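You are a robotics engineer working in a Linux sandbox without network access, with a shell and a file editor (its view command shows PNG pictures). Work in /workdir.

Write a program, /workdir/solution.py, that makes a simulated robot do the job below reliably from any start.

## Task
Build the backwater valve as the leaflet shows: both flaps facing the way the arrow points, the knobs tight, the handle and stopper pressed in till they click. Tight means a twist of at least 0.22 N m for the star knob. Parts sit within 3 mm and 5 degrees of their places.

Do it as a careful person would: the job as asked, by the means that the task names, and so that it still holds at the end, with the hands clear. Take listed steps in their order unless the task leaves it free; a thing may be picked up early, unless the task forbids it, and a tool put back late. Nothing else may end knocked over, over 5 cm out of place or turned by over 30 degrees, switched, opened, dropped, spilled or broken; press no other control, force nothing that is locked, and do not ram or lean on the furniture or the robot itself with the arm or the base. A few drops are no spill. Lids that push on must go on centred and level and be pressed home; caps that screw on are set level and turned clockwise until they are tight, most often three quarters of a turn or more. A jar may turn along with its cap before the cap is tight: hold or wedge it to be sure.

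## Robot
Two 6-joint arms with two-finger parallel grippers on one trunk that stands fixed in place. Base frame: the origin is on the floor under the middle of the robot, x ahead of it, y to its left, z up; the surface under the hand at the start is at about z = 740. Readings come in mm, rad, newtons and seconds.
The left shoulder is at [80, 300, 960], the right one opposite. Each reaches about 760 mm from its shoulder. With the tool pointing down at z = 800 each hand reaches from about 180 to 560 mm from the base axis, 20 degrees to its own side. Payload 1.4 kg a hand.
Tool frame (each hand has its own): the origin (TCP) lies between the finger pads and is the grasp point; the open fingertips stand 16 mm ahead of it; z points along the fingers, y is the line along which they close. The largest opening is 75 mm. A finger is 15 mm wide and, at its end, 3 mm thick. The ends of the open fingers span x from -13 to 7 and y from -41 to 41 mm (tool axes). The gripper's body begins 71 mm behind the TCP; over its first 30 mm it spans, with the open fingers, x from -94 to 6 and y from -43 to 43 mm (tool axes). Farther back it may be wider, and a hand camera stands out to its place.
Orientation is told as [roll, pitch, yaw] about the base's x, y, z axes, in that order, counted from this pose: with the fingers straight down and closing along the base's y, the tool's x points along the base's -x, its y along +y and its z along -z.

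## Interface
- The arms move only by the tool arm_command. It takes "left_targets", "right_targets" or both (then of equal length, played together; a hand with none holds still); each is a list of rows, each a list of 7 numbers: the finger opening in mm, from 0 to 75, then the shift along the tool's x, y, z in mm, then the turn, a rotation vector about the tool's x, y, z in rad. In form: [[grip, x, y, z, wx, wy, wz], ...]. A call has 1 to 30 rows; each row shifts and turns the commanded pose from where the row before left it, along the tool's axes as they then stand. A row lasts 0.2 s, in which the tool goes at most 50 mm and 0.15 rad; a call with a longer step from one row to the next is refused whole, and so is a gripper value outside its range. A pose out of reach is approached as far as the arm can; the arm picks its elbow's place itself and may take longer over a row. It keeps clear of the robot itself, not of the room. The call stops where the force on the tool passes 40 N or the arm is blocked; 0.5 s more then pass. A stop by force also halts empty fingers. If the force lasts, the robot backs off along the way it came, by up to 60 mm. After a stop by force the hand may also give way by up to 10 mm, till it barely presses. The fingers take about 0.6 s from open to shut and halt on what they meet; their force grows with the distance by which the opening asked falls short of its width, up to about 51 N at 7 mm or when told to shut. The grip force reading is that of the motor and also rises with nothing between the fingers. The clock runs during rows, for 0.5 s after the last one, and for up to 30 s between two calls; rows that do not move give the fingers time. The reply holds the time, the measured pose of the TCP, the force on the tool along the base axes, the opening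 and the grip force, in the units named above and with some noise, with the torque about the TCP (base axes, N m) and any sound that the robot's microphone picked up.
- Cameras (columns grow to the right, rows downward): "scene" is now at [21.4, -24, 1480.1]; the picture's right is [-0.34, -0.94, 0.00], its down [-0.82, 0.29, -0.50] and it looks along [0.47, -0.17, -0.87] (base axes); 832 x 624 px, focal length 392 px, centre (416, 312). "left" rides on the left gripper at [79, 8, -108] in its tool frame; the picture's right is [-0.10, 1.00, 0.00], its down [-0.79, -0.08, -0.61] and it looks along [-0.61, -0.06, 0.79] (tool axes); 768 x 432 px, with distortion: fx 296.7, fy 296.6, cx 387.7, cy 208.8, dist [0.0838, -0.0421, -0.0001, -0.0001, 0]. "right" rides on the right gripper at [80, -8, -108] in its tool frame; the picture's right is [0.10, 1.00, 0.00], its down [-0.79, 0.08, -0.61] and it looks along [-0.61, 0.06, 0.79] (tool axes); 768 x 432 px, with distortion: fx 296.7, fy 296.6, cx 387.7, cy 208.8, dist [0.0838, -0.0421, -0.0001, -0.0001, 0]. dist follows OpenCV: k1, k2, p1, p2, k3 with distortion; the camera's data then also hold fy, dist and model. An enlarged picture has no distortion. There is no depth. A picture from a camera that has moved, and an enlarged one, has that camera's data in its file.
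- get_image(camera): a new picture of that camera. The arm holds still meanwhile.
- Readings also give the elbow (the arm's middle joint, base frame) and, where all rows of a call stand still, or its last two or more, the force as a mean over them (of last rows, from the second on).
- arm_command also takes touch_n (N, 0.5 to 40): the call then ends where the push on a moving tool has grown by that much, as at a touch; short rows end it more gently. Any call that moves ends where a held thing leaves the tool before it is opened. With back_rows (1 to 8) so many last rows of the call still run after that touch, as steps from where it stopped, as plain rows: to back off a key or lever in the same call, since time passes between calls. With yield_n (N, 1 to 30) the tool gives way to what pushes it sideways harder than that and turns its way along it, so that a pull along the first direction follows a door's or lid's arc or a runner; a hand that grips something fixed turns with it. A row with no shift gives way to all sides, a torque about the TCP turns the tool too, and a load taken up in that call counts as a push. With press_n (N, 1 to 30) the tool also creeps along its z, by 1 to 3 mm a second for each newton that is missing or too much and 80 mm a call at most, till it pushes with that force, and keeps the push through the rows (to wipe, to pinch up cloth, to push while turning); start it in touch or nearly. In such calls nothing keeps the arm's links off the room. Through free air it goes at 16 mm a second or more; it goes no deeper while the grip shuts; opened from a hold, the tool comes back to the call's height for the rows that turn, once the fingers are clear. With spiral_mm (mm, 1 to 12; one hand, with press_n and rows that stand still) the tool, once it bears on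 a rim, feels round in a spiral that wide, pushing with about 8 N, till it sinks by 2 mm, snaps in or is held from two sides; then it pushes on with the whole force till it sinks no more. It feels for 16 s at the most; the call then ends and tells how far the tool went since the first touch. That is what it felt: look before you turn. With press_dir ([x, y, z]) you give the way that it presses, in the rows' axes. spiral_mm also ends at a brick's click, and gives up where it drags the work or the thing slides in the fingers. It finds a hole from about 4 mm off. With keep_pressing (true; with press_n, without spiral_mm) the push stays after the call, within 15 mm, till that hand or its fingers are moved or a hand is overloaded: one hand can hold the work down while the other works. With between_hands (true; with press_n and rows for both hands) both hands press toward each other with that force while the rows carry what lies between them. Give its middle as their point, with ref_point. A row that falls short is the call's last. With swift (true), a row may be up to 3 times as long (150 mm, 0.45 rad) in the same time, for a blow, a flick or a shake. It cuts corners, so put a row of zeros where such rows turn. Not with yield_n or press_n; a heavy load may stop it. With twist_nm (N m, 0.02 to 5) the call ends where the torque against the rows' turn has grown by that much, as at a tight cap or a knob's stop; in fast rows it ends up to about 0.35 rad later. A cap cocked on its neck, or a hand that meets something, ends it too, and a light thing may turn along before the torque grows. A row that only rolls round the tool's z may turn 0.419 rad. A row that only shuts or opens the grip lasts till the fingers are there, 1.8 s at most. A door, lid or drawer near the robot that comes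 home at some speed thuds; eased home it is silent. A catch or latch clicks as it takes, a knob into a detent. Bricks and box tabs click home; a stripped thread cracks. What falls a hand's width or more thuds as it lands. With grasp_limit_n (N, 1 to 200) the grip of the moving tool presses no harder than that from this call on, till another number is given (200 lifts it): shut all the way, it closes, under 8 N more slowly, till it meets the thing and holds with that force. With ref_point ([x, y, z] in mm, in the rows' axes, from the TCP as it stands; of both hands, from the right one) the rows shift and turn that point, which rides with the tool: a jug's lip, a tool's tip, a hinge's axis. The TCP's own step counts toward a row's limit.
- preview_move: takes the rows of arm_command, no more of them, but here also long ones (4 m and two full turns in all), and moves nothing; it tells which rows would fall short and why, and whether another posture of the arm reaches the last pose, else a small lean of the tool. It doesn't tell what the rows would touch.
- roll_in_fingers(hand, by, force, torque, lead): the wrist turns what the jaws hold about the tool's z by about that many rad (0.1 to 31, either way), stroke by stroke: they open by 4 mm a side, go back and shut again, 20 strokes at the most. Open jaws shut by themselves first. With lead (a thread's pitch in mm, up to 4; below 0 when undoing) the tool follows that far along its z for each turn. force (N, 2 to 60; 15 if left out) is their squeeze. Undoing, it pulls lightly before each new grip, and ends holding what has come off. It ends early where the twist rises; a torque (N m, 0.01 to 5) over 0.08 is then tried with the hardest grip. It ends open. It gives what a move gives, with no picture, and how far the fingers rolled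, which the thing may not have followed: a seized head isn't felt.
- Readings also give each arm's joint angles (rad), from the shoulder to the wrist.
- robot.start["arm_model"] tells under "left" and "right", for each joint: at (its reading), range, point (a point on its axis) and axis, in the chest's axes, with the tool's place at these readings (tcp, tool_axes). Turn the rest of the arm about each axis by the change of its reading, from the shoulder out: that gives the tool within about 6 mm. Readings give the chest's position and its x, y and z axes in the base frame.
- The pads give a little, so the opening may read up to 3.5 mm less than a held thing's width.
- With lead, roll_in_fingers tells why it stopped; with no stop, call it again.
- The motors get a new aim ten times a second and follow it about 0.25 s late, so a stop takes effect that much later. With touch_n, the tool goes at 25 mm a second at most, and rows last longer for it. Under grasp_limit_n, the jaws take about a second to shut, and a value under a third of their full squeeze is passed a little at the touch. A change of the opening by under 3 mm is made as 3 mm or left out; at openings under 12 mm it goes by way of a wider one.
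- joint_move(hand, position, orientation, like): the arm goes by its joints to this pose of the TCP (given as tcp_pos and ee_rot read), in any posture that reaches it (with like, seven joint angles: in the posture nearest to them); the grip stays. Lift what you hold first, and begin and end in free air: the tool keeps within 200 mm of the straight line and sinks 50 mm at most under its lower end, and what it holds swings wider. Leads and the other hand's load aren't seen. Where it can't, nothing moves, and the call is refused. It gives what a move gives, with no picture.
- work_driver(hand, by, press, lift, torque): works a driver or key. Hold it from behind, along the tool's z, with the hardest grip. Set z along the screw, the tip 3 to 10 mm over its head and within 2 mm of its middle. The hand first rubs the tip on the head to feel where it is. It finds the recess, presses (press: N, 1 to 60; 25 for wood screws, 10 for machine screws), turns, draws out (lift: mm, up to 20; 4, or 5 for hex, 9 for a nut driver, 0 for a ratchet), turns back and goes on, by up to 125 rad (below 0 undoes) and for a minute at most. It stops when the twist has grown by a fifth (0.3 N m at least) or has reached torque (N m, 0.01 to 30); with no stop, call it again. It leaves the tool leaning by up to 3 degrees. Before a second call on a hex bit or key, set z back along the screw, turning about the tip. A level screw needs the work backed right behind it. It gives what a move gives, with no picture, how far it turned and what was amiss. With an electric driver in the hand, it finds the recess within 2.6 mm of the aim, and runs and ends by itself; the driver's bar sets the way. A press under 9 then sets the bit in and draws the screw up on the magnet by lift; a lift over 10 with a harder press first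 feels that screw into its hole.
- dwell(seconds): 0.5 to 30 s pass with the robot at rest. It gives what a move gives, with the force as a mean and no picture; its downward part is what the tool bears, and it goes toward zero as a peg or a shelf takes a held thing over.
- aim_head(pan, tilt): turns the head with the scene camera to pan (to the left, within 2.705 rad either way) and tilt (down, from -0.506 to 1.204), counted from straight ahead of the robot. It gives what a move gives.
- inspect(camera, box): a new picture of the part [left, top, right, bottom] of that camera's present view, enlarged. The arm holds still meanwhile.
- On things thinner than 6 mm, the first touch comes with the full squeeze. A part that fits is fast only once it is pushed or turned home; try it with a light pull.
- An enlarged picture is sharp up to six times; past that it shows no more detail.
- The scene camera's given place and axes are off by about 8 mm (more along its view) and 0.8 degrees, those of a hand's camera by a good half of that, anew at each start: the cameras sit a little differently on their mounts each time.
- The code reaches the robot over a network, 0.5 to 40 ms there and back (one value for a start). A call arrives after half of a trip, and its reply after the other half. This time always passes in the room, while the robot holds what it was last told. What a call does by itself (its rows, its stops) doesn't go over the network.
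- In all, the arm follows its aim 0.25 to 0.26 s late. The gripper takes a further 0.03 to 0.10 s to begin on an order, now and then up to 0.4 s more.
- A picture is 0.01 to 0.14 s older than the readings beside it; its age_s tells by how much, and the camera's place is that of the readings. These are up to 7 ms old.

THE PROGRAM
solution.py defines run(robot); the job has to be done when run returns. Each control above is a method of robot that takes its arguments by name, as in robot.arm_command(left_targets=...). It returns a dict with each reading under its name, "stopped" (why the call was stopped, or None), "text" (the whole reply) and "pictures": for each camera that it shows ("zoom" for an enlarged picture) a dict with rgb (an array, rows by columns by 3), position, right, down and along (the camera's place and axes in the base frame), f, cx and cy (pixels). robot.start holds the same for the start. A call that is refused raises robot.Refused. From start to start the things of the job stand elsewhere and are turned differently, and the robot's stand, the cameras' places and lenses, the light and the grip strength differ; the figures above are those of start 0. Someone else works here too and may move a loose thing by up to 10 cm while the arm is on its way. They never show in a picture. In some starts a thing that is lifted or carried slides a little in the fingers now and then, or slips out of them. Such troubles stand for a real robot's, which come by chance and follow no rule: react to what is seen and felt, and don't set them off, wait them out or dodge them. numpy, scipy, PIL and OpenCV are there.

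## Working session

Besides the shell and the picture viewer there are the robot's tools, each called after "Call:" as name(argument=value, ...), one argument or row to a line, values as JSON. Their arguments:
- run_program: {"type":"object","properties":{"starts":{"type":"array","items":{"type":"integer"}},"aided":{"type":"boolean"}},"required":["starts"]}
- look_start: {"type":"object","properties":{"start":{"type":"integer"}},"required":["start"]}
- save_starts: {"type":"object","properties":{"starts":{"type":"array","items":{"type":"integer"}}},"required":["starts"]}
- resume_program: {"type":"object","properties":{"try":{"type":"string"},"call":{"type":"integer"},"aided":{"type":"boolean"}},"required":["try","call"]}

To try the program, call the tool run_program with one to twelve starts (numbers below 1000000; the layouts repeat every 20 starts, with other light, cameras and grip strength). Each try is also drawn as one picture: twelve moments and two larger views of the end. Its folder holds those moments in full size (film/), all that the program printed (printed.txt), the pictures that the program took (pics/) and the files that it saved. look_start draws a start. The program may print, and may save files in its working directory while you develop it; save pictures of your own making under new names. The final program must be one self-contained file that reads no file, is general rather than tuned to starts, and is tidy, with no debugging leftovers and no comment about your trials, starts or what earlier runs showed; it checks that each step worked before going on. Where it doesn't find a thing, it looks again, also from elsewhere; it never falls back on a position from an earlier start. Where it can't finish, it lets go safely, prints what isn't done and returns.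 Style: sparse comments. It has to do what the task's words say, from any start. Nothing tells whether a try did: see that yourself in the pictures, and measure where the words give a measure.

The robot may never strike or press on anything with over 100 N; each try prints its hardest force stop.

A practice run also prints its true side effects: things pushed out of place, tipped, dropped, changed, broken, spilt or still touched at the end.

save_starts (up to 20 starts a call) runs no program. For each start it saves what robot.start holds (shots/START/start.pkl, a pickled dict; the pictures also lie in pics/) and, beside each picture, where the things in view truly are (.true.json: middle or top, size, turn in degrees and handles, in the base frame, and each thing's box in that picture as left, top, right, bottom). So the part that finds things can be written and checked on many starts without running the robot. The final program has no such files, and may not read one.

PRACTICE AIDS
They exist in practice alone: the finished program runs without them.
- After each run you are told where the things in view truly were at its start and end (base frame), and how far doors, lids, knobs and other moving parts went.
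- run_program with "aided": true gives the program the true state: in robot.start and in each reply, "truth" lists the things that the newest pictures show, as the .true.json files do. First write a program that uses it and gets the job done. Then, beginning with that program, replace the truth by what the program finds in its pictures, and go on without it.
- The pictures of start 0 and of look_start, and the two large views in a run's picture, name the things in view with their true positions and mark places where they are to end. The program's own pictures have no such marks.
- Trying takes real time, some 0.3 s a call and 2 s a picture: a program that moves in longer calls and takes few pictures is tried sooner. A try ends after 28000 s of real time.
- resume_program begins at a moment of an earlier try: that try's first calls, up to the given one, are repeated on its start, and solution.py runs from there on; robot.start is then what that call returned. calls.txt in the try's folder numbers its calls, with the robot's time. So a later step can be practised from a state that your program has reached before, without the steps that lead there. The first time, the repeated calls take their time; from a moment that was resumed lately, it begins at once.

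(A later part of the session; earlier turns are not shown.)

View /workdir/tmp/a.jpg

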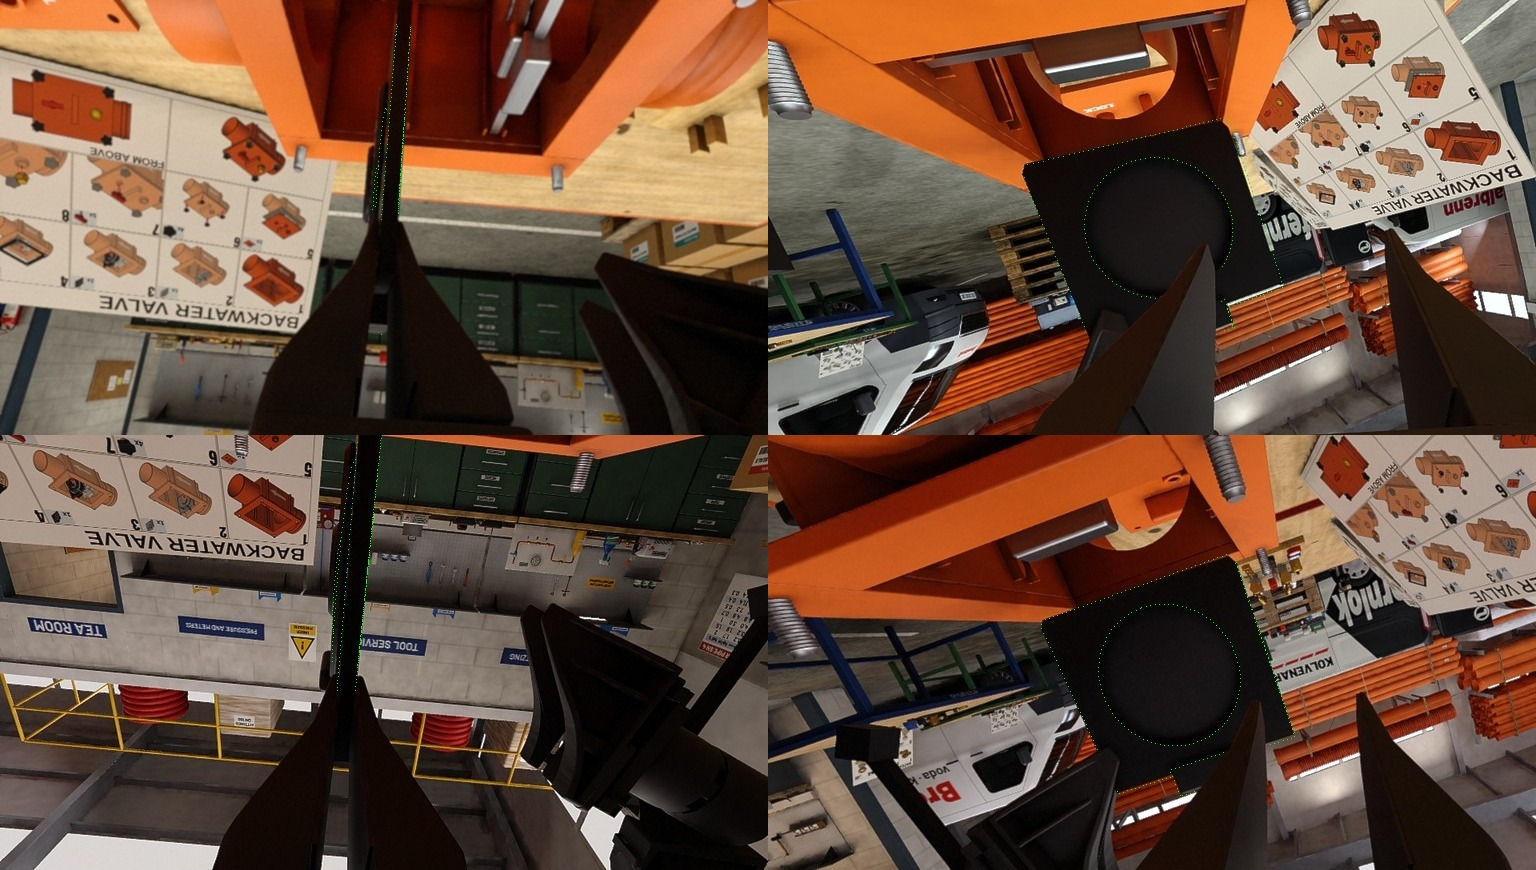

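```bash
cd /workdir; wc -l src/*.py; cat src/geo.py
```

```text
   259 src/act.py
   374 src/arm.py
   166 src/dev.py
    53 src/dev0.py
   177 src/geo.py
    55 src/hand.py
   242 src/job.py
   148 src/parts.py
   260 src/plan.py
   298 src/sur.py
   420 src/vis.py
  2452 total
import collections
import contextlib
import copy
import functools
import itertools
import math

import cv2
import numpy as np
from scipy import ndimage
from scipy.spatial import ConvexHull
from scipy.spatial.transform import Rotation

# ---------------------------------------------------------------- geometry (mm, rad)

UP = np.array([0.0, 0.0, 1.0])
DOWN_POSE = np.diag([-1.0, 1.0, -1.0])
rad, deg = math.radians, math.degrees


def vec(*a):
    return np.array(a, float)


def unit(v):
    return v / max(np.linalg.norm(v), 1e-12)


def wrap(a, period=2 * math.pi):
    return (a + period / 2) % period - period / 2


def rot(w):
    return cv2.Rodrigues(np.asarray(w, float).reshape(3, 1))[0]


def rotvec(R):
    return Rotation.from_matrix(np.array(R[:3, :3])).as_rotvec()


def rx(a):
    c, s = math.cos(a), math.sin(a)
    return np.array([[1, 0, 0], [0, c, -s], [0, s, c]])


def ry(a):
    c, s = math.cos(a), math.sin(a)
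    return np.array([[c, 0, s], [0, 1, 0], [-s, 0, c]])


def rz(a):
    c, s = math.cos(a), math.sin(a)
    return np.array([[c, -s, 0], [s, c, 0], [0, 0, 1]])


def pose(p=(0, 0, 0), R=None):
    T = np.eye(4)
    T[:3, 3] = p
    if R is not None:
        T[:3, :3] = R
    return T


def inv(T):
    return pose(-T[:3, :3].T @ T[:3, 3], T[:3, :3].T)


def apply(T, P):
    return np.asarray(P, float) @ T[:3, :3].T + T[:3, 3]


def shifted(T, d):
    T = T.copy()
    T[..., :3, 3] += d
    return T


def turned(T, R, about):
    return pose(about + R @ (T[:3, 3] - about), R @ T[:3, :3])


def twisted(T, x, centre):
    return shifted(turned(T, rot(x[3:]), centre), x[:3])


def twist_between(A, B, centre):
    """The x with which twisted(A, x, centre) is B."""
    D = B @ inv(A)
    return np.r_[apply(D, centre) - centre, rotvec(D)]


def yaw_of(T):
    return math.atan2(T[1, 0], T[0, 0])


def tilt_of(T):
    return math.acos(min(1.0, max(-1.0, T[2, 2])))


def gap(A, B):
    return np.linalg.norm(A[:3, 3] - B[:3, 3]), np.linalg.norm(rotvec(A[:3, :3].T @ B[:3, :3]))


def blend(A, B, s):
    return pose(A[:3, 3] + s * (B[:3, 3] - A[:3, 3]), A[:3, :3] @ rot(s * rotvec(A[:3, :3].T @ B[:3, :3])))


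def tool_axes(yaw, lean=0.0, side=0.0):
    """Fingers down, leaning forward by lean and to the left by side, then turned by yaw."""
    return rz(yaw) @ ry(-lean) @ rx(side) @ DOWN_POSE


# ---------------------------------------------------------------- arm kinematics

UPPER, FORE, WRIST, FORE_BEND = 264.0, 252.25, 74.0, 0.2402
WRIST_IN_TOOL = vec(-44.0, 0.0, -166.3)


class Kinematics:
    """Joints: heading, shoulder, elbow, wrist pitch, wrist yaw (0 straight), roll; signs as on the right arm."""

    def __init__(self, start, hand):
        model = start["arm_model"][hand]
        points = np.array(model["point"])
        self.base = vec(points[0, 0], points[0, 1], points[1, 2] + start["chest position"][2])
        self.offset = float(np.linalg.norm(points[1, :2] - points[0, :2]))
        self.sign = 1.0 if hand == "right" else -1.0
        limits = np.array(model["range"])
        ends = np.array([self.from_reading(limits[:, k]) for k in (0, 1)])
        self.low, self.high = ends.min(0), ends.max(0)
        self.low[2] = FORE_BEND

    def from_reading(self, a):
        s = self.sign
        return vec(s * a[0], a[1], a[3], a[4], s * (a[5] - math.pi / 2), s * a[6])

    def margin(self, q):
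        return np.minimum(q - self.low, self.high - q).min(-1)

    def chain(self, q):
        """Shoulder, elbow, wrist pitch and wrist points, and the tool's pose."""
        H = rz(q[0])
        pts = [self.base + H[:, 0] * self.offset]
        for length, a in ((UPPER, q[1]), (FORE, q[1] + q[2] - FORE_BEND), (WRIST, q[1] + q[2] + q[3])):
            pts.append(pts[-1] + H @ vec(math.sin(a), 0, math.cos(a)) * length)
        R = H @ ry(q[1] + q[2] + q[3]) @ rx(q[4]) @ rz(q[5])
        return np.array(pts), pose(pts[-1] - R @ WRIST_IN_TOOL, R)

    def forward(self, q):
        return self.chain(q)[1]

    def solve(self, T):
        """Joints for tool poses, and how far (rad) they stay from their limits; below 0 when out of reach."""
        R = T[..., :3, :3]
        x, y, z = np.moveaxis(T[..., :3, 3] + R @ WRIST_IN_TOOL - self.base, -1, 0)
        heading = np.arctan2(y, x)
        c, s = np.cos(heading), np.sin(heading)
        across = c[..., None] * R[..., 1, :] - s[..., None] * R[..., 0, :]
        pitch = np.arctan2(c * R[..., 0, 2] + s * R[..., 1, 2], R[..., 2, 2]) % (2 * math.pi)
        r, z = np.hypot(x, y) - self.offset - WRIST * np.sin(pitch), z - WRIST * np.cos(pitch)
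        d = np.hypot(r, z)
        bend = np.arccos(np.clip((d * d - UPPER ** 2 - FORE ** 2) / (2 * UPPER * FORE), -1, 1))
        shoulder = np.arctan2(r, z) - np.arctan2(FORE * np.sin(bend), UPPER + FORE * np.cos(bend))
        q = np.stack([heading, shoulder, bend + FORE_BEND, wrap(pitch - shoulder - bend - FORE_BEND),
                      -np.arcsin(np.clip(across[..., 2], -1, 1)), np.arctan2(across[..., 0], across[..., 1])], -1)
        return q, np.where(d > UPPER + FORE, (UPPER + FORE - d) / 100, self.margin(q))

    def load(self, q):
        """Rough torques (N m) that the arm's own weight puts on its joints."""
        pts, T = self.chain(q)
        at = np.array([*(pts[:-1] + pts[1:]) / 2, pts[3], apply(T, (-40, 0, -100))])
        weight = vec(13.7, 9.8, 4.4, 3.9, 6.9) / 1000
        carried, moment = np.cumsum(weight[::-1])[::-1], np.cumsum((at * weight[:, None])[::-1], 0)[::-1]
        arm = moment - pts[[0, 1, 2, 3, 3]] * carried[:, None]
        across = vec(-math.sin(q[0]), math.cos(q[0]), 0)
        axes = np.array([across, across, across, T[:3, :3] @ rz(-q[5])[:, 0], T[:3, 2]])
        return np.r_[0.0, axes[:, 1] * arm[:, 0] - axes[:, 0] * arm[:, 1]]
```

```bash
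cd /workdir; cat src/act.py
```

```text
# ---------------------------------------------------------------- handling things

ARM_SLOP, GRASP_SLOP = stiffness((2, 2, 2, 0.006, 0.006, 0.006)), vec(2.5, 0.7, 2.5, 0.02, 0.06, 0.02)
HEAD_SURE = stiffness((0.3, 0.3, 0.3, 0.001, 0.001, 0.001))
ON_BENCH, IN_HAND = (8, 8, 2.5, 0.01, 0.01, 0.1), (5, 5, 5, 0.02, 0.02, 0.02)


def in_series(*infos):
    """The information that is left when the errors of several measurements add up."""
    return np.linalg.inv(sum(np.linalg.inv(info + stiffness((100, 100, 100, 1, 1, 1))) for info in infos))


def sideways_doubt(info, points, centre):
    """How far (mm, one sigma) these points may be off sideways."""
    J = np.array([np.r_[axis, np.cross(p - centre, axis)] for p in points for axis in np.eye(3)[:2]])
    return math.sqrt(((J @ np.linalg.inv(info)) * J).sum(1).max())


def grasp_slop(arm, scale=1.0):
    spread, axis = np.linalg.inv(stiffness(scale * GRASP_SLOP, arm.place()[:3, :3])), arm.held.T[:3, 2]
    spread[3:, 3:] += kind_of(arm.held.shape).spin ** 2 * np.outer(axis, axis)
    return np.linalg.inv(spread)


class Hands(Bench):
    def __init__(self, robot):
        super().__init__(robot)
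        self.valve, self.built = BODY, ["body"]

    def holder(self, thing):
        return next((arm for arm in self.arms if arm.held is thing), None)

    # ---- measuring

    def spot(self, arm, thing, loose):
        """Fits a thing that this hand does not hold in its view; returns its pose if it is there."""
        view = arm.look(thing.corners(), 14).without(thing.name)
        fit = find_edges(thing.shape, thing.T, [view], loose)
        if fit.support > 0.4 and coloured(SORTS[thing.name], fit.T, view, 0.3):
            return fit.T

    def regard(self, arm, view=None):
        """Finds how the held thing sits in the fingers; returns how sure that is."""
        thing, tool = arm.held, arm.place()
        view = (view or arm.look(thing.corners(), 15)).without(thing.name)
        fits = [find_edges(thing.shape, tool @ arm.taken, [view], grasp_slop(arm, scale), apply(tool, TIPS)) for scale in (1, 3)]
        slid = fits[1].support > fits[0].support + 0.08 and fits[1].count > 60
        fit = fits[slid]
        seen = fit.support > 0.3 and fit.count > 30
        if seen:
            thing.T, arm.grasp = fit.T, inv(tool) @ fit.T
            arm.taken = arm.grasp if slid else arm.taken
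        return fit.info * seen + grasp_slop(arm)

    def set_by_valve(self, arm, view, centre):
        """Corrects an arm, and its view, by how the valve shows; returns how sure that is."""
        prior = ARM_SLOP if arm.sure is None else arm.sure
        fit = find_edges(self.valve, self.body.T, [view.without(*self.built)], prior, centre)
        if fit.support < 0.45:
            return prior
        change = self.body.T @ inv(fit.T)
        view.T, arm.local = change @ view.T, change @ arm.local
        return fit.info + ARM_SLOP

    def gauge(self, arm, lead, watcher):
        """Finds where the held thing truly is against the valve; lead is its points that matter."""
        thing, centre = arm.held, apply(arm.place(), TIPS)
        points = apply(thing.T, lead)
        focus = np.r_[thing.corners(), points - 20 * UP]
        view = arm.look(focus, 45)
        in_hand, at_valve = self.regard(arm, view), self.set_by_valve(arm, view, centre)
        thing.T = T = arm.place() @ arm.grasp
        info = in_series(in_hand, at_valve)
        for camera in filter(None, (watcher, self.head)):
            gain = in_series(camera.sight().without(thing.name).information(thing.shape, T, centre), HEAD_SURE)
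            if camera is watcher or sideways_doubt(info + gain, points, centre) < sideways_doubt(info, points, centre) - 0.06:
                view, sure = camera.look(focus, 50), HEAD_SURE
                if camera is watcher:
                    sure = watcher.sure = self.set_by_valve(watcher, view, centre)
                fit = find_edges(thing.shape, thing.T, [view.without(thing.name)], in_series(info, sure) / 2, centre, spacing=4)
                if fit.support > 0.4:
                    thing.T, info = fit.T, info + in_series(fit.info, sure)
        slid_by = np.linalg.solve(in_hand, in_series(in_hand, at_valve) @ twist_between(T, thing.T, centre))
        arm.grasp = arm.taken = inv(arm.place()) @ twisted(T, slid_by, centre)
        arm.local = thing.T @ inv(arm.place() @ arm.grasp) @ arm.local

    def post_watcher(self, arm, poses, lead):
        """Sends the free hand to where its camera best adds to this one's view of the held thing."""
        watcher, thing, centre = self.other(arm), arm.held, apply(arm.place(), TIPS)

        def information(view, known=0):
            return in_series(view.without(thing.name).information(thing.shape, thing.T, centre) + known,
                             view.without(*self.built).information(self.valve, self.body.T, centre) + ARM_SLOP)

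        def doubt(q):
            return sideways_doubt(known + information(watcher.sight(watcher.place(q) @ watcher.mount)), thing.corners(), centre)

        known = information(arm.sight(), grasp_slop(arm))
        obstacles = self.obstacles(watcher) + [b for P in poses for b in arm.bodies(arm.joints_for(P @ inv(arm.grasp))[0], OPEN)]
        for q in sorted(self.near_views(watcher, apply(poses[1], lead).mean(0), 180, 0.1, obstacles, 45, 40), key=doubt)[:3]:
            with contextlib.suppress(Trouble):
                watcher.travel(q, 40)
                return watcher

    # ---- taking and laying

    def reach_to(self, arm, T, speed):
        start = arm.place()
        if arm.glide(T, speed, touch_n=14) or arm.settle(T, 1.2) > 6:
            arm.aim = arm.read
            arm.glide(start)
            raise Trouble(f"the {arm.name} hand met something")

    def clasp(self, arm, thing, grip):
        arm.fingers(0)
        if not -4.5 < arm.opening - grip.width < 3:
            arm.fingers(grip.opening)
            raise Trouble(f"the {thing.name} was not gripped")
        arm.held, arm.hold, thing.view = thing, grip._replace(width=arm.opening + 0.5), None
        ideal = inv(grip.T)
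        off = twist_between(ideal, inv(arm.place()) @ thing.T, TIPS)
        arm.grasp = arm.taken = twisted(ideal, off * vec(1, 0, 1, 0, 1, 0), TIPS)

    def unhand(self, arm, spare=None):
        thing, arm.held = arm.held, None
        arm.fingers(arm.hold.width + (spare or kind_of(thing.shape).spare))

    def draw_back(self, arm):
        arm.aim = arm.read
        arm.glide(shifted(arm.place(), 50 * arm.way_out(arm.place(), self.obstacles())[0]))

    def grab(self, thing, arm, grip):
        """Closes the hand on a thing where it is; tells whether it was still near enough to the plan for that."""
        planned = thing.T
        self.other(arm).retire()
        arm.fingers(grip.opening)
        way, _ = arm.way_out(planned @ grip.T, self.obstacles(), grip.opening)
        arm.travel(shifted(planned @ grip.T, BACK_OFF * way))
        for by in (25, 0):
            T = self.spot(arm, thing, ON_BENCH)
            if T is None:
                del self.things[thing.name]
                raise Trouble(f"the {thing.name} is not where it was")
            thing.T = T
            if gap(planned @ grip.T, T @ grip.T)[0] > 12 or arm.joints_for(T @ grip.T)[1] < 0:
                return False
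            self.reach_to(arm, shifted(T @ grip.T, by * way), 60 if by else 25)
        self.clasp(arm, thing, grip)
        return True

    def take(self, thing, arm, grip):
        if self.grab(thing, arm, grip):
            thing.home = thing.T if thing.home is None else thing.home
            way, _ = arm.way_out(arm.place(), self.obstacles())
            T = shifted(arm.place(), lift_off(arm, thing, arm.place(), way, self.obstacles())[0])
            if arm.glide(T, 50):
                raise Trouble(f"the {thing.name} does not come free")
            arm.settle(T, 4, tries=2)
            self.regard(arm)

    def lay(self, arm, P):
        thing = arm.held
        arm.travel(shifted(P, kind_of(thing.shape).lift * UP) @ inv(arm.grasp))
        self.regard(arm)
        arm.glide(shifted(P, 8 * UP) @ inv(arm.grasp), 40, touch_n=14)
        arm.glide(shifted(P, -3 * UP) @ inv(arm.grasp), 12, touch_n=6)
        self.unhand(arm)
        thing.T = P
        self.draw_back(arm)
        T = self.spot(arm, thing, ON_BENCH)
        if T is None:
            del self.things[thing.name]
            raise Trouble(f"the {thing.name} did not stay where it was laid")
        thing.T = T

    def hand_over(self, giver, P, taker, grip):
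        thing = giver.held
        taker.retire()
        giver.travel(P @ inv(giver.grasp))
        self.regard(giver)
        taker.fingers(grip.opening)
        taker.travel(backed(thing.T @ grip.T, 60, 0))
        for by in (25, 0):
            T = self.spot(taker, thing, IN_HAND)
            if T is None:
                raise Trouble(f"the {taker.name} hand's camera does not make out the {thing.name}")
            taker.local = thing.T @ inv(T) @ taker.local
            self.reach_to(taker, backed(thing.T @ grip.T, by, 0), 60 if by else 25)
        self.clasp(taker, thing, grip)
        self.unhand(giver, 20)
        giver.glide(backed(giver.place(), 60, 0))
        giver.retire()
        self.regard(taker)

    def bring(self, thing, goals):
        """Gets the thing into a hold from which it can reach a goal; returns the arm and that goal's poses."""
        for _ in range(10):
            (what, *step), arm = Planner(self, thing, goals).solve()[0], self.holder(thing)
            if what == "put":
                return arm, step[0]
            if what == "take":
                self.take(thing, *step)
            elif what == "lay":
                self.lay(arm, *step)
            else:
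                self.hand_over(arm, *step)
        raise Trouble(f"no good hold on the {thing.name}")

    # ---- putting in

    def line_up(self, arm, P, lead, watcher):
        for _ in range(3):
            arm.glide(P @ inv(arm.grasp), 40)
            arm.settle(P @ inv(arm.grasp), 1.0, apply(arm.grasp, lead), 3)
            before = apply(arm.held.T, lead)
            self.gauge(arm, lead, watcher)
            if np.abs(apply(arm.held.T, lead) - before)[:, :2].max() < 0.7:
                break
        arm.settle(P @ inv(arm.grasp), 0.6, apply(arm.grasp, lead), 8)

    def put(self, thing, goals, lead, touch, short):
        """Lowers the thing from a goal's first pose by way of the second to within short of the third, and holds on."""
        arm, poses = self.bring(thing, goals)
        above, entry, end = poses[:3]
        self.other(arm).retire()
        arm.travel(above @ inv(arm.grasp))
        watcher = self.post_watcher(arm, poses, lead)
        self.gauge(arm, lead, watcher)
        for _ in range(4):
            self.line_up(arm, entry, lead, watcher)
            self.heard = ""
            arm.glide(end @ inv(arm.grasp), 15, touch_n=touch)
            self.gauge(arm, lead, watcher)
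            off = apply(thing.T, lead) - apply(end, lead)
            if off[:, 2].max() < short and np.linalg.norm(off[:, :2].mean(0)) < 3:
                return arm, poses
            arm.aim = arm.read
            arm.glide(shifted(arm.place(), (entry[2, 3] - thing.T[2, 3]) * UP), 40)
        raise Trouble(f"the {thing.name} does not go in")

    def leave(self, arm):
        """Takes an open hand off the work, and both arms out of the way."""
        self.draw_back(arm)
        self.other(arm).retire()
        arm.retire()

    def clear_off(self, arm):
        """After a mishap: frees the hand from whatever it is close to, and parks the arm."""
        arm.aim = arm.read
        if not arm.held and arm.grip == 0:
            arm.fingers(arm.opening + 14)
        for _ in range(5):
            load = apply(arm.grasp, arm.held.shape.cloud) if arm.held else None
            if arm.room(arm.q, self.obstacles(arm), None, load) > 20:
                break
            arm.glide(shifted(arm.place(), 30 * UP) if arm.held else backed(arm.place(), 25, 0.5), 40)
        arm.retire()
```

```bash
cd /workdir; cat src/job.py
```

```text
# ---------------------------------------------------------------- the job

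HOLES = np.array([(x, y, 0) for x, y in STUDS])
SHAFT, GATE_FOOT = np.array([(0, 0, 0), (0, 0, 12.0)]), np.array([(0, -62, 0), (0, 62, 0), (0, 0, 40.0)])
LID_LEVEL, KNOB_LEVEL, THREAD_START, PITCH = 3.0, 11.0, 18.0, 1.25
SNUG, TIGHT = 0.25, 0.36
PUSHES = (12, 20, 29)


class Job(Hands):
    def __init__(self, robot):
        super().__init__(robot)
        self.done, self.clicked = [], []

    def at(self, x, y, z, turn=0.0):
        return self.body.T @ pose((x, y, z), rz(turn))

    def loose(self):
        return [name for name in SORTS if name in self.things and name not in self.done and not self.holder(self.things[name])]

    def near(self, thing, seat, high):
        """Whether a thing that no hand holds is at its seat, or up to so far over it."""
        off = thing.T[:3, 3] - seat[:3, 3]
        return not self.holder(thing) and math.hypot(*off[:2]) < 3.5 and -4 < off[2] < high and tilt_of(thing.T) < 0.15

    def valve_views(self, points):
        """Close views of these points on the valve: from the head, then from the hands."""
        yield self.head.look(points, 25)
        for arm in sorted(self.arms, key=lambda arm: math.dist(arm.kin.base, points[0])):
            for q in [] if arm.held else self.near_views(arm, points.mean(0), 200, 0.6, self.obstacles(arm), 55, 2)[:1]:
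                arm.travel(q, 50)
                view = arm.look(np.r_[points, self.at(0, 0, 0)[None, :3, 3]], 70)
                self.set_by_valve(arm, view, points.mean(0))
                arm.retire()
                yield view

    def examine(self, name, seat, play):
        """Looks for a part on or near its seat, and tells whether it sits right; play is how it may shift and turn there."""
        sort, (shift, turn) = SORTS[name], play
        corners, thing = np.concatenate(sort.shape.corners), self.things.pop(name, None) or Thing(name, sort.shape, seat)
        for view in self.valve_views(apply(seat, corners)):
            fit = find_edges(sort.shape, seat, [view], (shift, shift, 6, 0.02, 0.02, turn), keep=5, spacing=3)
            if fit.support > 0.42 and coloured(sort, fit.T, view, 0.4):
                thing.T, self.things[name] = fit.T, thing
                right = pose(seat[:3, 3], rz(yaw_of(fit.T if turn > 0.1 else seat)))
                off = thing.corners() - apply(right, corners)
                if np.linalg.norm(off[:, :2], axis=1).max() < 3 and -5 < off[:, 2].min() and off[:, 2].max() < 2.6:
                    thing.T = fit_edges(sort.shape, fit.T, [view], (shift, shift, 0.1, 0.001, 0.001, turn), 3, prior=right, spacing=3).T
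                    return True
        return False

    def locate(self, name, seat, play):
        """Brings what is known of the bench up to date, and returns the part."""
        self.park()
        self.forget_views()
        self.scan(self.head, [other for other in self.loose() if self.things[other].T[2, 3] < TABLE + 80])
        self.search(NEEDED)
        if name not in self.things:
            self.examine(name, seat, play)
        if name not in self.things:
            raise Trouble(f"the {name} was not found")
        return self.things[name]

    def check(self, name, seat, play):
        if not self.examine(name, seat, play):
            raise Trouble(f"the {name} does not sit in its place")

    def model_valve(self):
        self.valve = Shape()
        for thing in map(self.things.get, self.built):
            self.valve.add(thing.shape, inv(self.body.T) @ thing.T)

    # ---- parts that are set in

    def set_in(self, name, seat, goals, lead, touch, short, play):
        thing = self.locate(name, seat, play)
        if not self.near(thing, seat, 2.5):
            arm, poses = self.put(thing, goals, lead, touch, short)
            seat = shifted(poses[-1], (seat[2, 3] - poses[-1][2, 3]) * UP)
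            self.unhand(arm)
            self.leave(arm)
        self.check(name, seat, play)

    def fit_gate(self, name, x):
        goals = [((end - FLOOR) / 40, [self.at(x, 0, z) for z in (22, 8, end)]) for end in np.arange(FLOOR, -85, 10.5)]
        self.set_in(name, self.at(x, 0, FLOOR), goals, GATE_FOOT, 12, 35, (0.7, 0.01))

    def fit_cover(self, name, level, release, turns):
        goals = [(0, [self.at(0, 0, z, a) for z in (42, STUD_TOP + 5, release)]) for a in turns]
        self.set_in(name, self.at(0, 0, level), goals, HOLES, 10, 5, (1.5, 0.01))
        self.built.append(name)
        self.model_valve()

    # ---- knobs

    def hold_in_place(self, thing, poses):
        """Grips a part on the valve so that the hand can take it through these poses; returns the arm."""
        for _ in range(3):
            (_, arm, grip), *more = Planner(self, thing, [(0, poses)]).solve(direct=True)
            if self.grab(thing, arm, grip):
                return arm
        raise Trouble(f"no hold on the {thing.name}")

    def screw(self, arm, stud):
        """Turns the held knob down stroke by stroke until it is tight, and opens the hand."""
        knob, width, across = arm.held, arm.hold.width, inv(arm.grasp)[:3, 1]
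        height = knob.T[2, 3] - FLANGE
        first = self.at(*stud, height - 1.5, yaw_of(inv(self.body.T) @ knob.T)) @ inv(arm.grasp)
        askew = (math.atan2(across[1], across[0]) + 0.1) % (FIFTH / 2) - 0.1
        arm.held, axis, done, sunk, firm = None, apply(self.body.T, (*stud, 0)), 0.0, 0.0, 0

        def arc(start, end, step):
            T = shifted(first, -min(sunk, height - KNOB_LEVEL) * UP)
            return [arm.aim_for(turned(T, rz(-a), axis)) for a in np.linspace(start, end, int(abs(end - start) / step) + 2)[1:]]

        for _ in range(60):
            aims = arc(done, FIFTH, 0.05 if firm else 0.14)
            stop = arm.send(aims + aims[-1:], twist_nm=TIGHT if firm else SNUG)
            reached = -rotvec(arm.place() @ inv(first))[2]
            sunk += PITCH * (reached - done) / (2 * math.pi)
            knob.T = self.at(*stud, max(height - sunk, KNOB_LEVEL), yaw_of(inv(self.body.T) @ arm.place() @ arm.grasp))
            if stop and "torque" not in stop:
                raise Trouble(f"the {arm.name} arm was stopped at the {knob.name}: {stop}")
            if stop and firm:
                return arm.fingers(width + kind_of(KNOB).spare)
            done, firm = (reached, 2) if stop else (askew, max(firm - 1, 0))
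            back = [] if stop else arc(FIFTH, done, 0.14)
            aims = [arm.aim] * 2 + back + (back[-1:] or [arm.aim]) * 3
            arm.send(aims, [width + kind_of(KNOB).spare] * (len(aims) - 2) + [0, 0])
            if not stop:
                arm.grasp, askew = inv(arm.place()) @ knob.T, 0.0
            if abs(arm.opening - width) > 4:
                del self.things[knob.name]
                raise Trouble(f"the {knob.name} is no longer on its stud")
        raise Trouble(f"the {knob.name} does not get tight")

    def fit_knob(self, name, stud):
        seat, play = self.at(*stud, KNOB_LEVEL), (1.5, 0.3)
        knob = self.locate(name, shifted(seat, 4 * UP), play)
        if self.near(knob, seat, 9):
            arm = self.hold_in_place(knob, [knob.T @ pose(R=rz(-a)) for a in (0, FIFTH / 2, FIFTH)])
        else:
            steps = ((40, 0), (STUD_TOP + 4, 0), (KNOB_LEVEL + 1, 0), (KNOB_LEVEL, FIFTH / 2), (KNOB_LEVEL, FIFTH))
            goals = [(0, [self.at(*stud, z, a - turn) for z, turn in steps]) for a in angles(0, 348, 12)]
            arm, _ = self.put(knob, goals, SHAFT, 5, THREAD_START + 1.5 - (KNOB_LEVEL + 1))
        self.screw(arm, stud)
        self.leave(arm)
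        self.check(name, pose(seat[:3, 3], knob.T[:3, :3]), play)

    # ---- parts that click in

    def press(self, arm):
        """Pushes the held part down, harder each time, until it clicks; then takes the push off."""
        for force in PUSHES:
            if not any(sound in self.heard for sound in ("click", "snap")):
                arm.send([arm.aim] * 12, press_n=force, press_dir=[float(v) for v in -arm.read[2, :3]])
        if any(sound in self.heard for sound in ("click", "snap")):
            self.clicked.append(arm.held.name)
        for _ in range(5):
            arm.aim = arm.read
            if np.linalg.norm(arm.force) > 3:
                arm.glide(shifted(arm.place(), 0.6 * arm.force), 30)

    def fit_plug(self, name, x, depth, turns, play):
        boss = self.things["lid"].T @ pose((x, 0, BOSS_TOP))
        seat = shifted(boss, -depth * UP)
        thing, self.heard = self.locate(name, seat, play), ""
        if name not in self.clicked or not self.near(thing, seat, 3):
            if self.near(thing, seat, depth - 3):
                arm = self.hold_in_place(thing, [thing.T, shifted(thing.T, (seat[2, 3] - thing.T[2, 3]) * UP)])
            else:
                goals = [(0, [boss @ pose((0, 0, z), rz(a)) for z in (20, 4, -depth - 1)]) for a in turns]
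                arm, _ = self.put(thing, goals, SHAFT, 6, depth - 3)
            self.press(arm)
            self.unhand(arm)
            self.leave(arm)
        self.check(name, seat, play)
        if name not in self.clicked:
            raise Trouble(f"the {name} did not click")

    # ---- the whole

    def steps(self):
        yield from ((name, self.fit_gate, x) for name, x in zip(GATES, SLOTS))
        yield "gasket", self.fit_cover, 0.0, 8.5, (0, math.pi)
        yield "lid", self.fit_cover, LID_LEVEL, LID_LEVEL, (0,)
        yield from ((name, self.fit_knob, stud) for name, stud in zip(KNOBS, STUDS))
        yield "handle", self.fit_plug, LOCK, 31.0, (0, math.pi), (1.5, 0.05)
        yield "stopper", self.fit_plug, TEST, 11.5, angles(0, 345, 15), (1.5, 0.3)

    def recover(self):
        for arm in sorted(self.arms, key=lambda arm: bool(arm.held)) * 2:
            with contextlib.suppress(Trouble):
                self.clear_off(arm)

    def persist(self, step, *arguments, tries=6):
        for left in reversed(range(tries)):
            try:
                return step(*arguments)
            except Trouble as why:
                if not left:
                    raise
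                print(f"{why}; trying again")
                self.recover()

    def number_knobs(self):
        """The knob farthest behind the body goes on first, while no other is in the arm's way."""
        for name, knob in zip(KNOBS, sorted(map(self.things.get, KNOBS), key=lambda knob: -(inv(self.body.T) @ knob.T)[1, 3])):
            knob.name, self.things[name] = name, knob

    def build(self):
        self.persist(self.survey, tries=2)
        self.number_knobs()
        for name, step, *arguments in self.steps():
            if name not in self.done:
                self.persist(step, name, *arguments)
                self.done.append(name)

    def give_up(self):
        """Puts back what a hand holds, or failing that sets it down, and parks the arms."""
        self.recover()
        for thing in [arm.held for arm in self.arms if arm.held]:
            with contextlib.suppress(Trouble):
                self.lay(self.bring(thing, [(0, [shifted(thing.home, kind_of(thing.shape).lift * UP), thing.home])])[0], thing.home)
        for arm in self.arms:
            if arm.held:
                with contextlib.suppress(Trouble):
                    arm.glide(shifted(arm.place(), (TABLE - arm.held.corners()[:, 2].min()) * UP), touch_n=8)
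                    self.unhand(arm)
        self.recover()


def run(robot):
    job = Job(robot)
    try:
        job.build()
        print("The valve is built.")
    except Trouble as why:
        print(f"Stopped: {why}. Not done: {', '.join(name for name, *_ in job.steps() if name not in job.done)}.")
        job.give_up()
```

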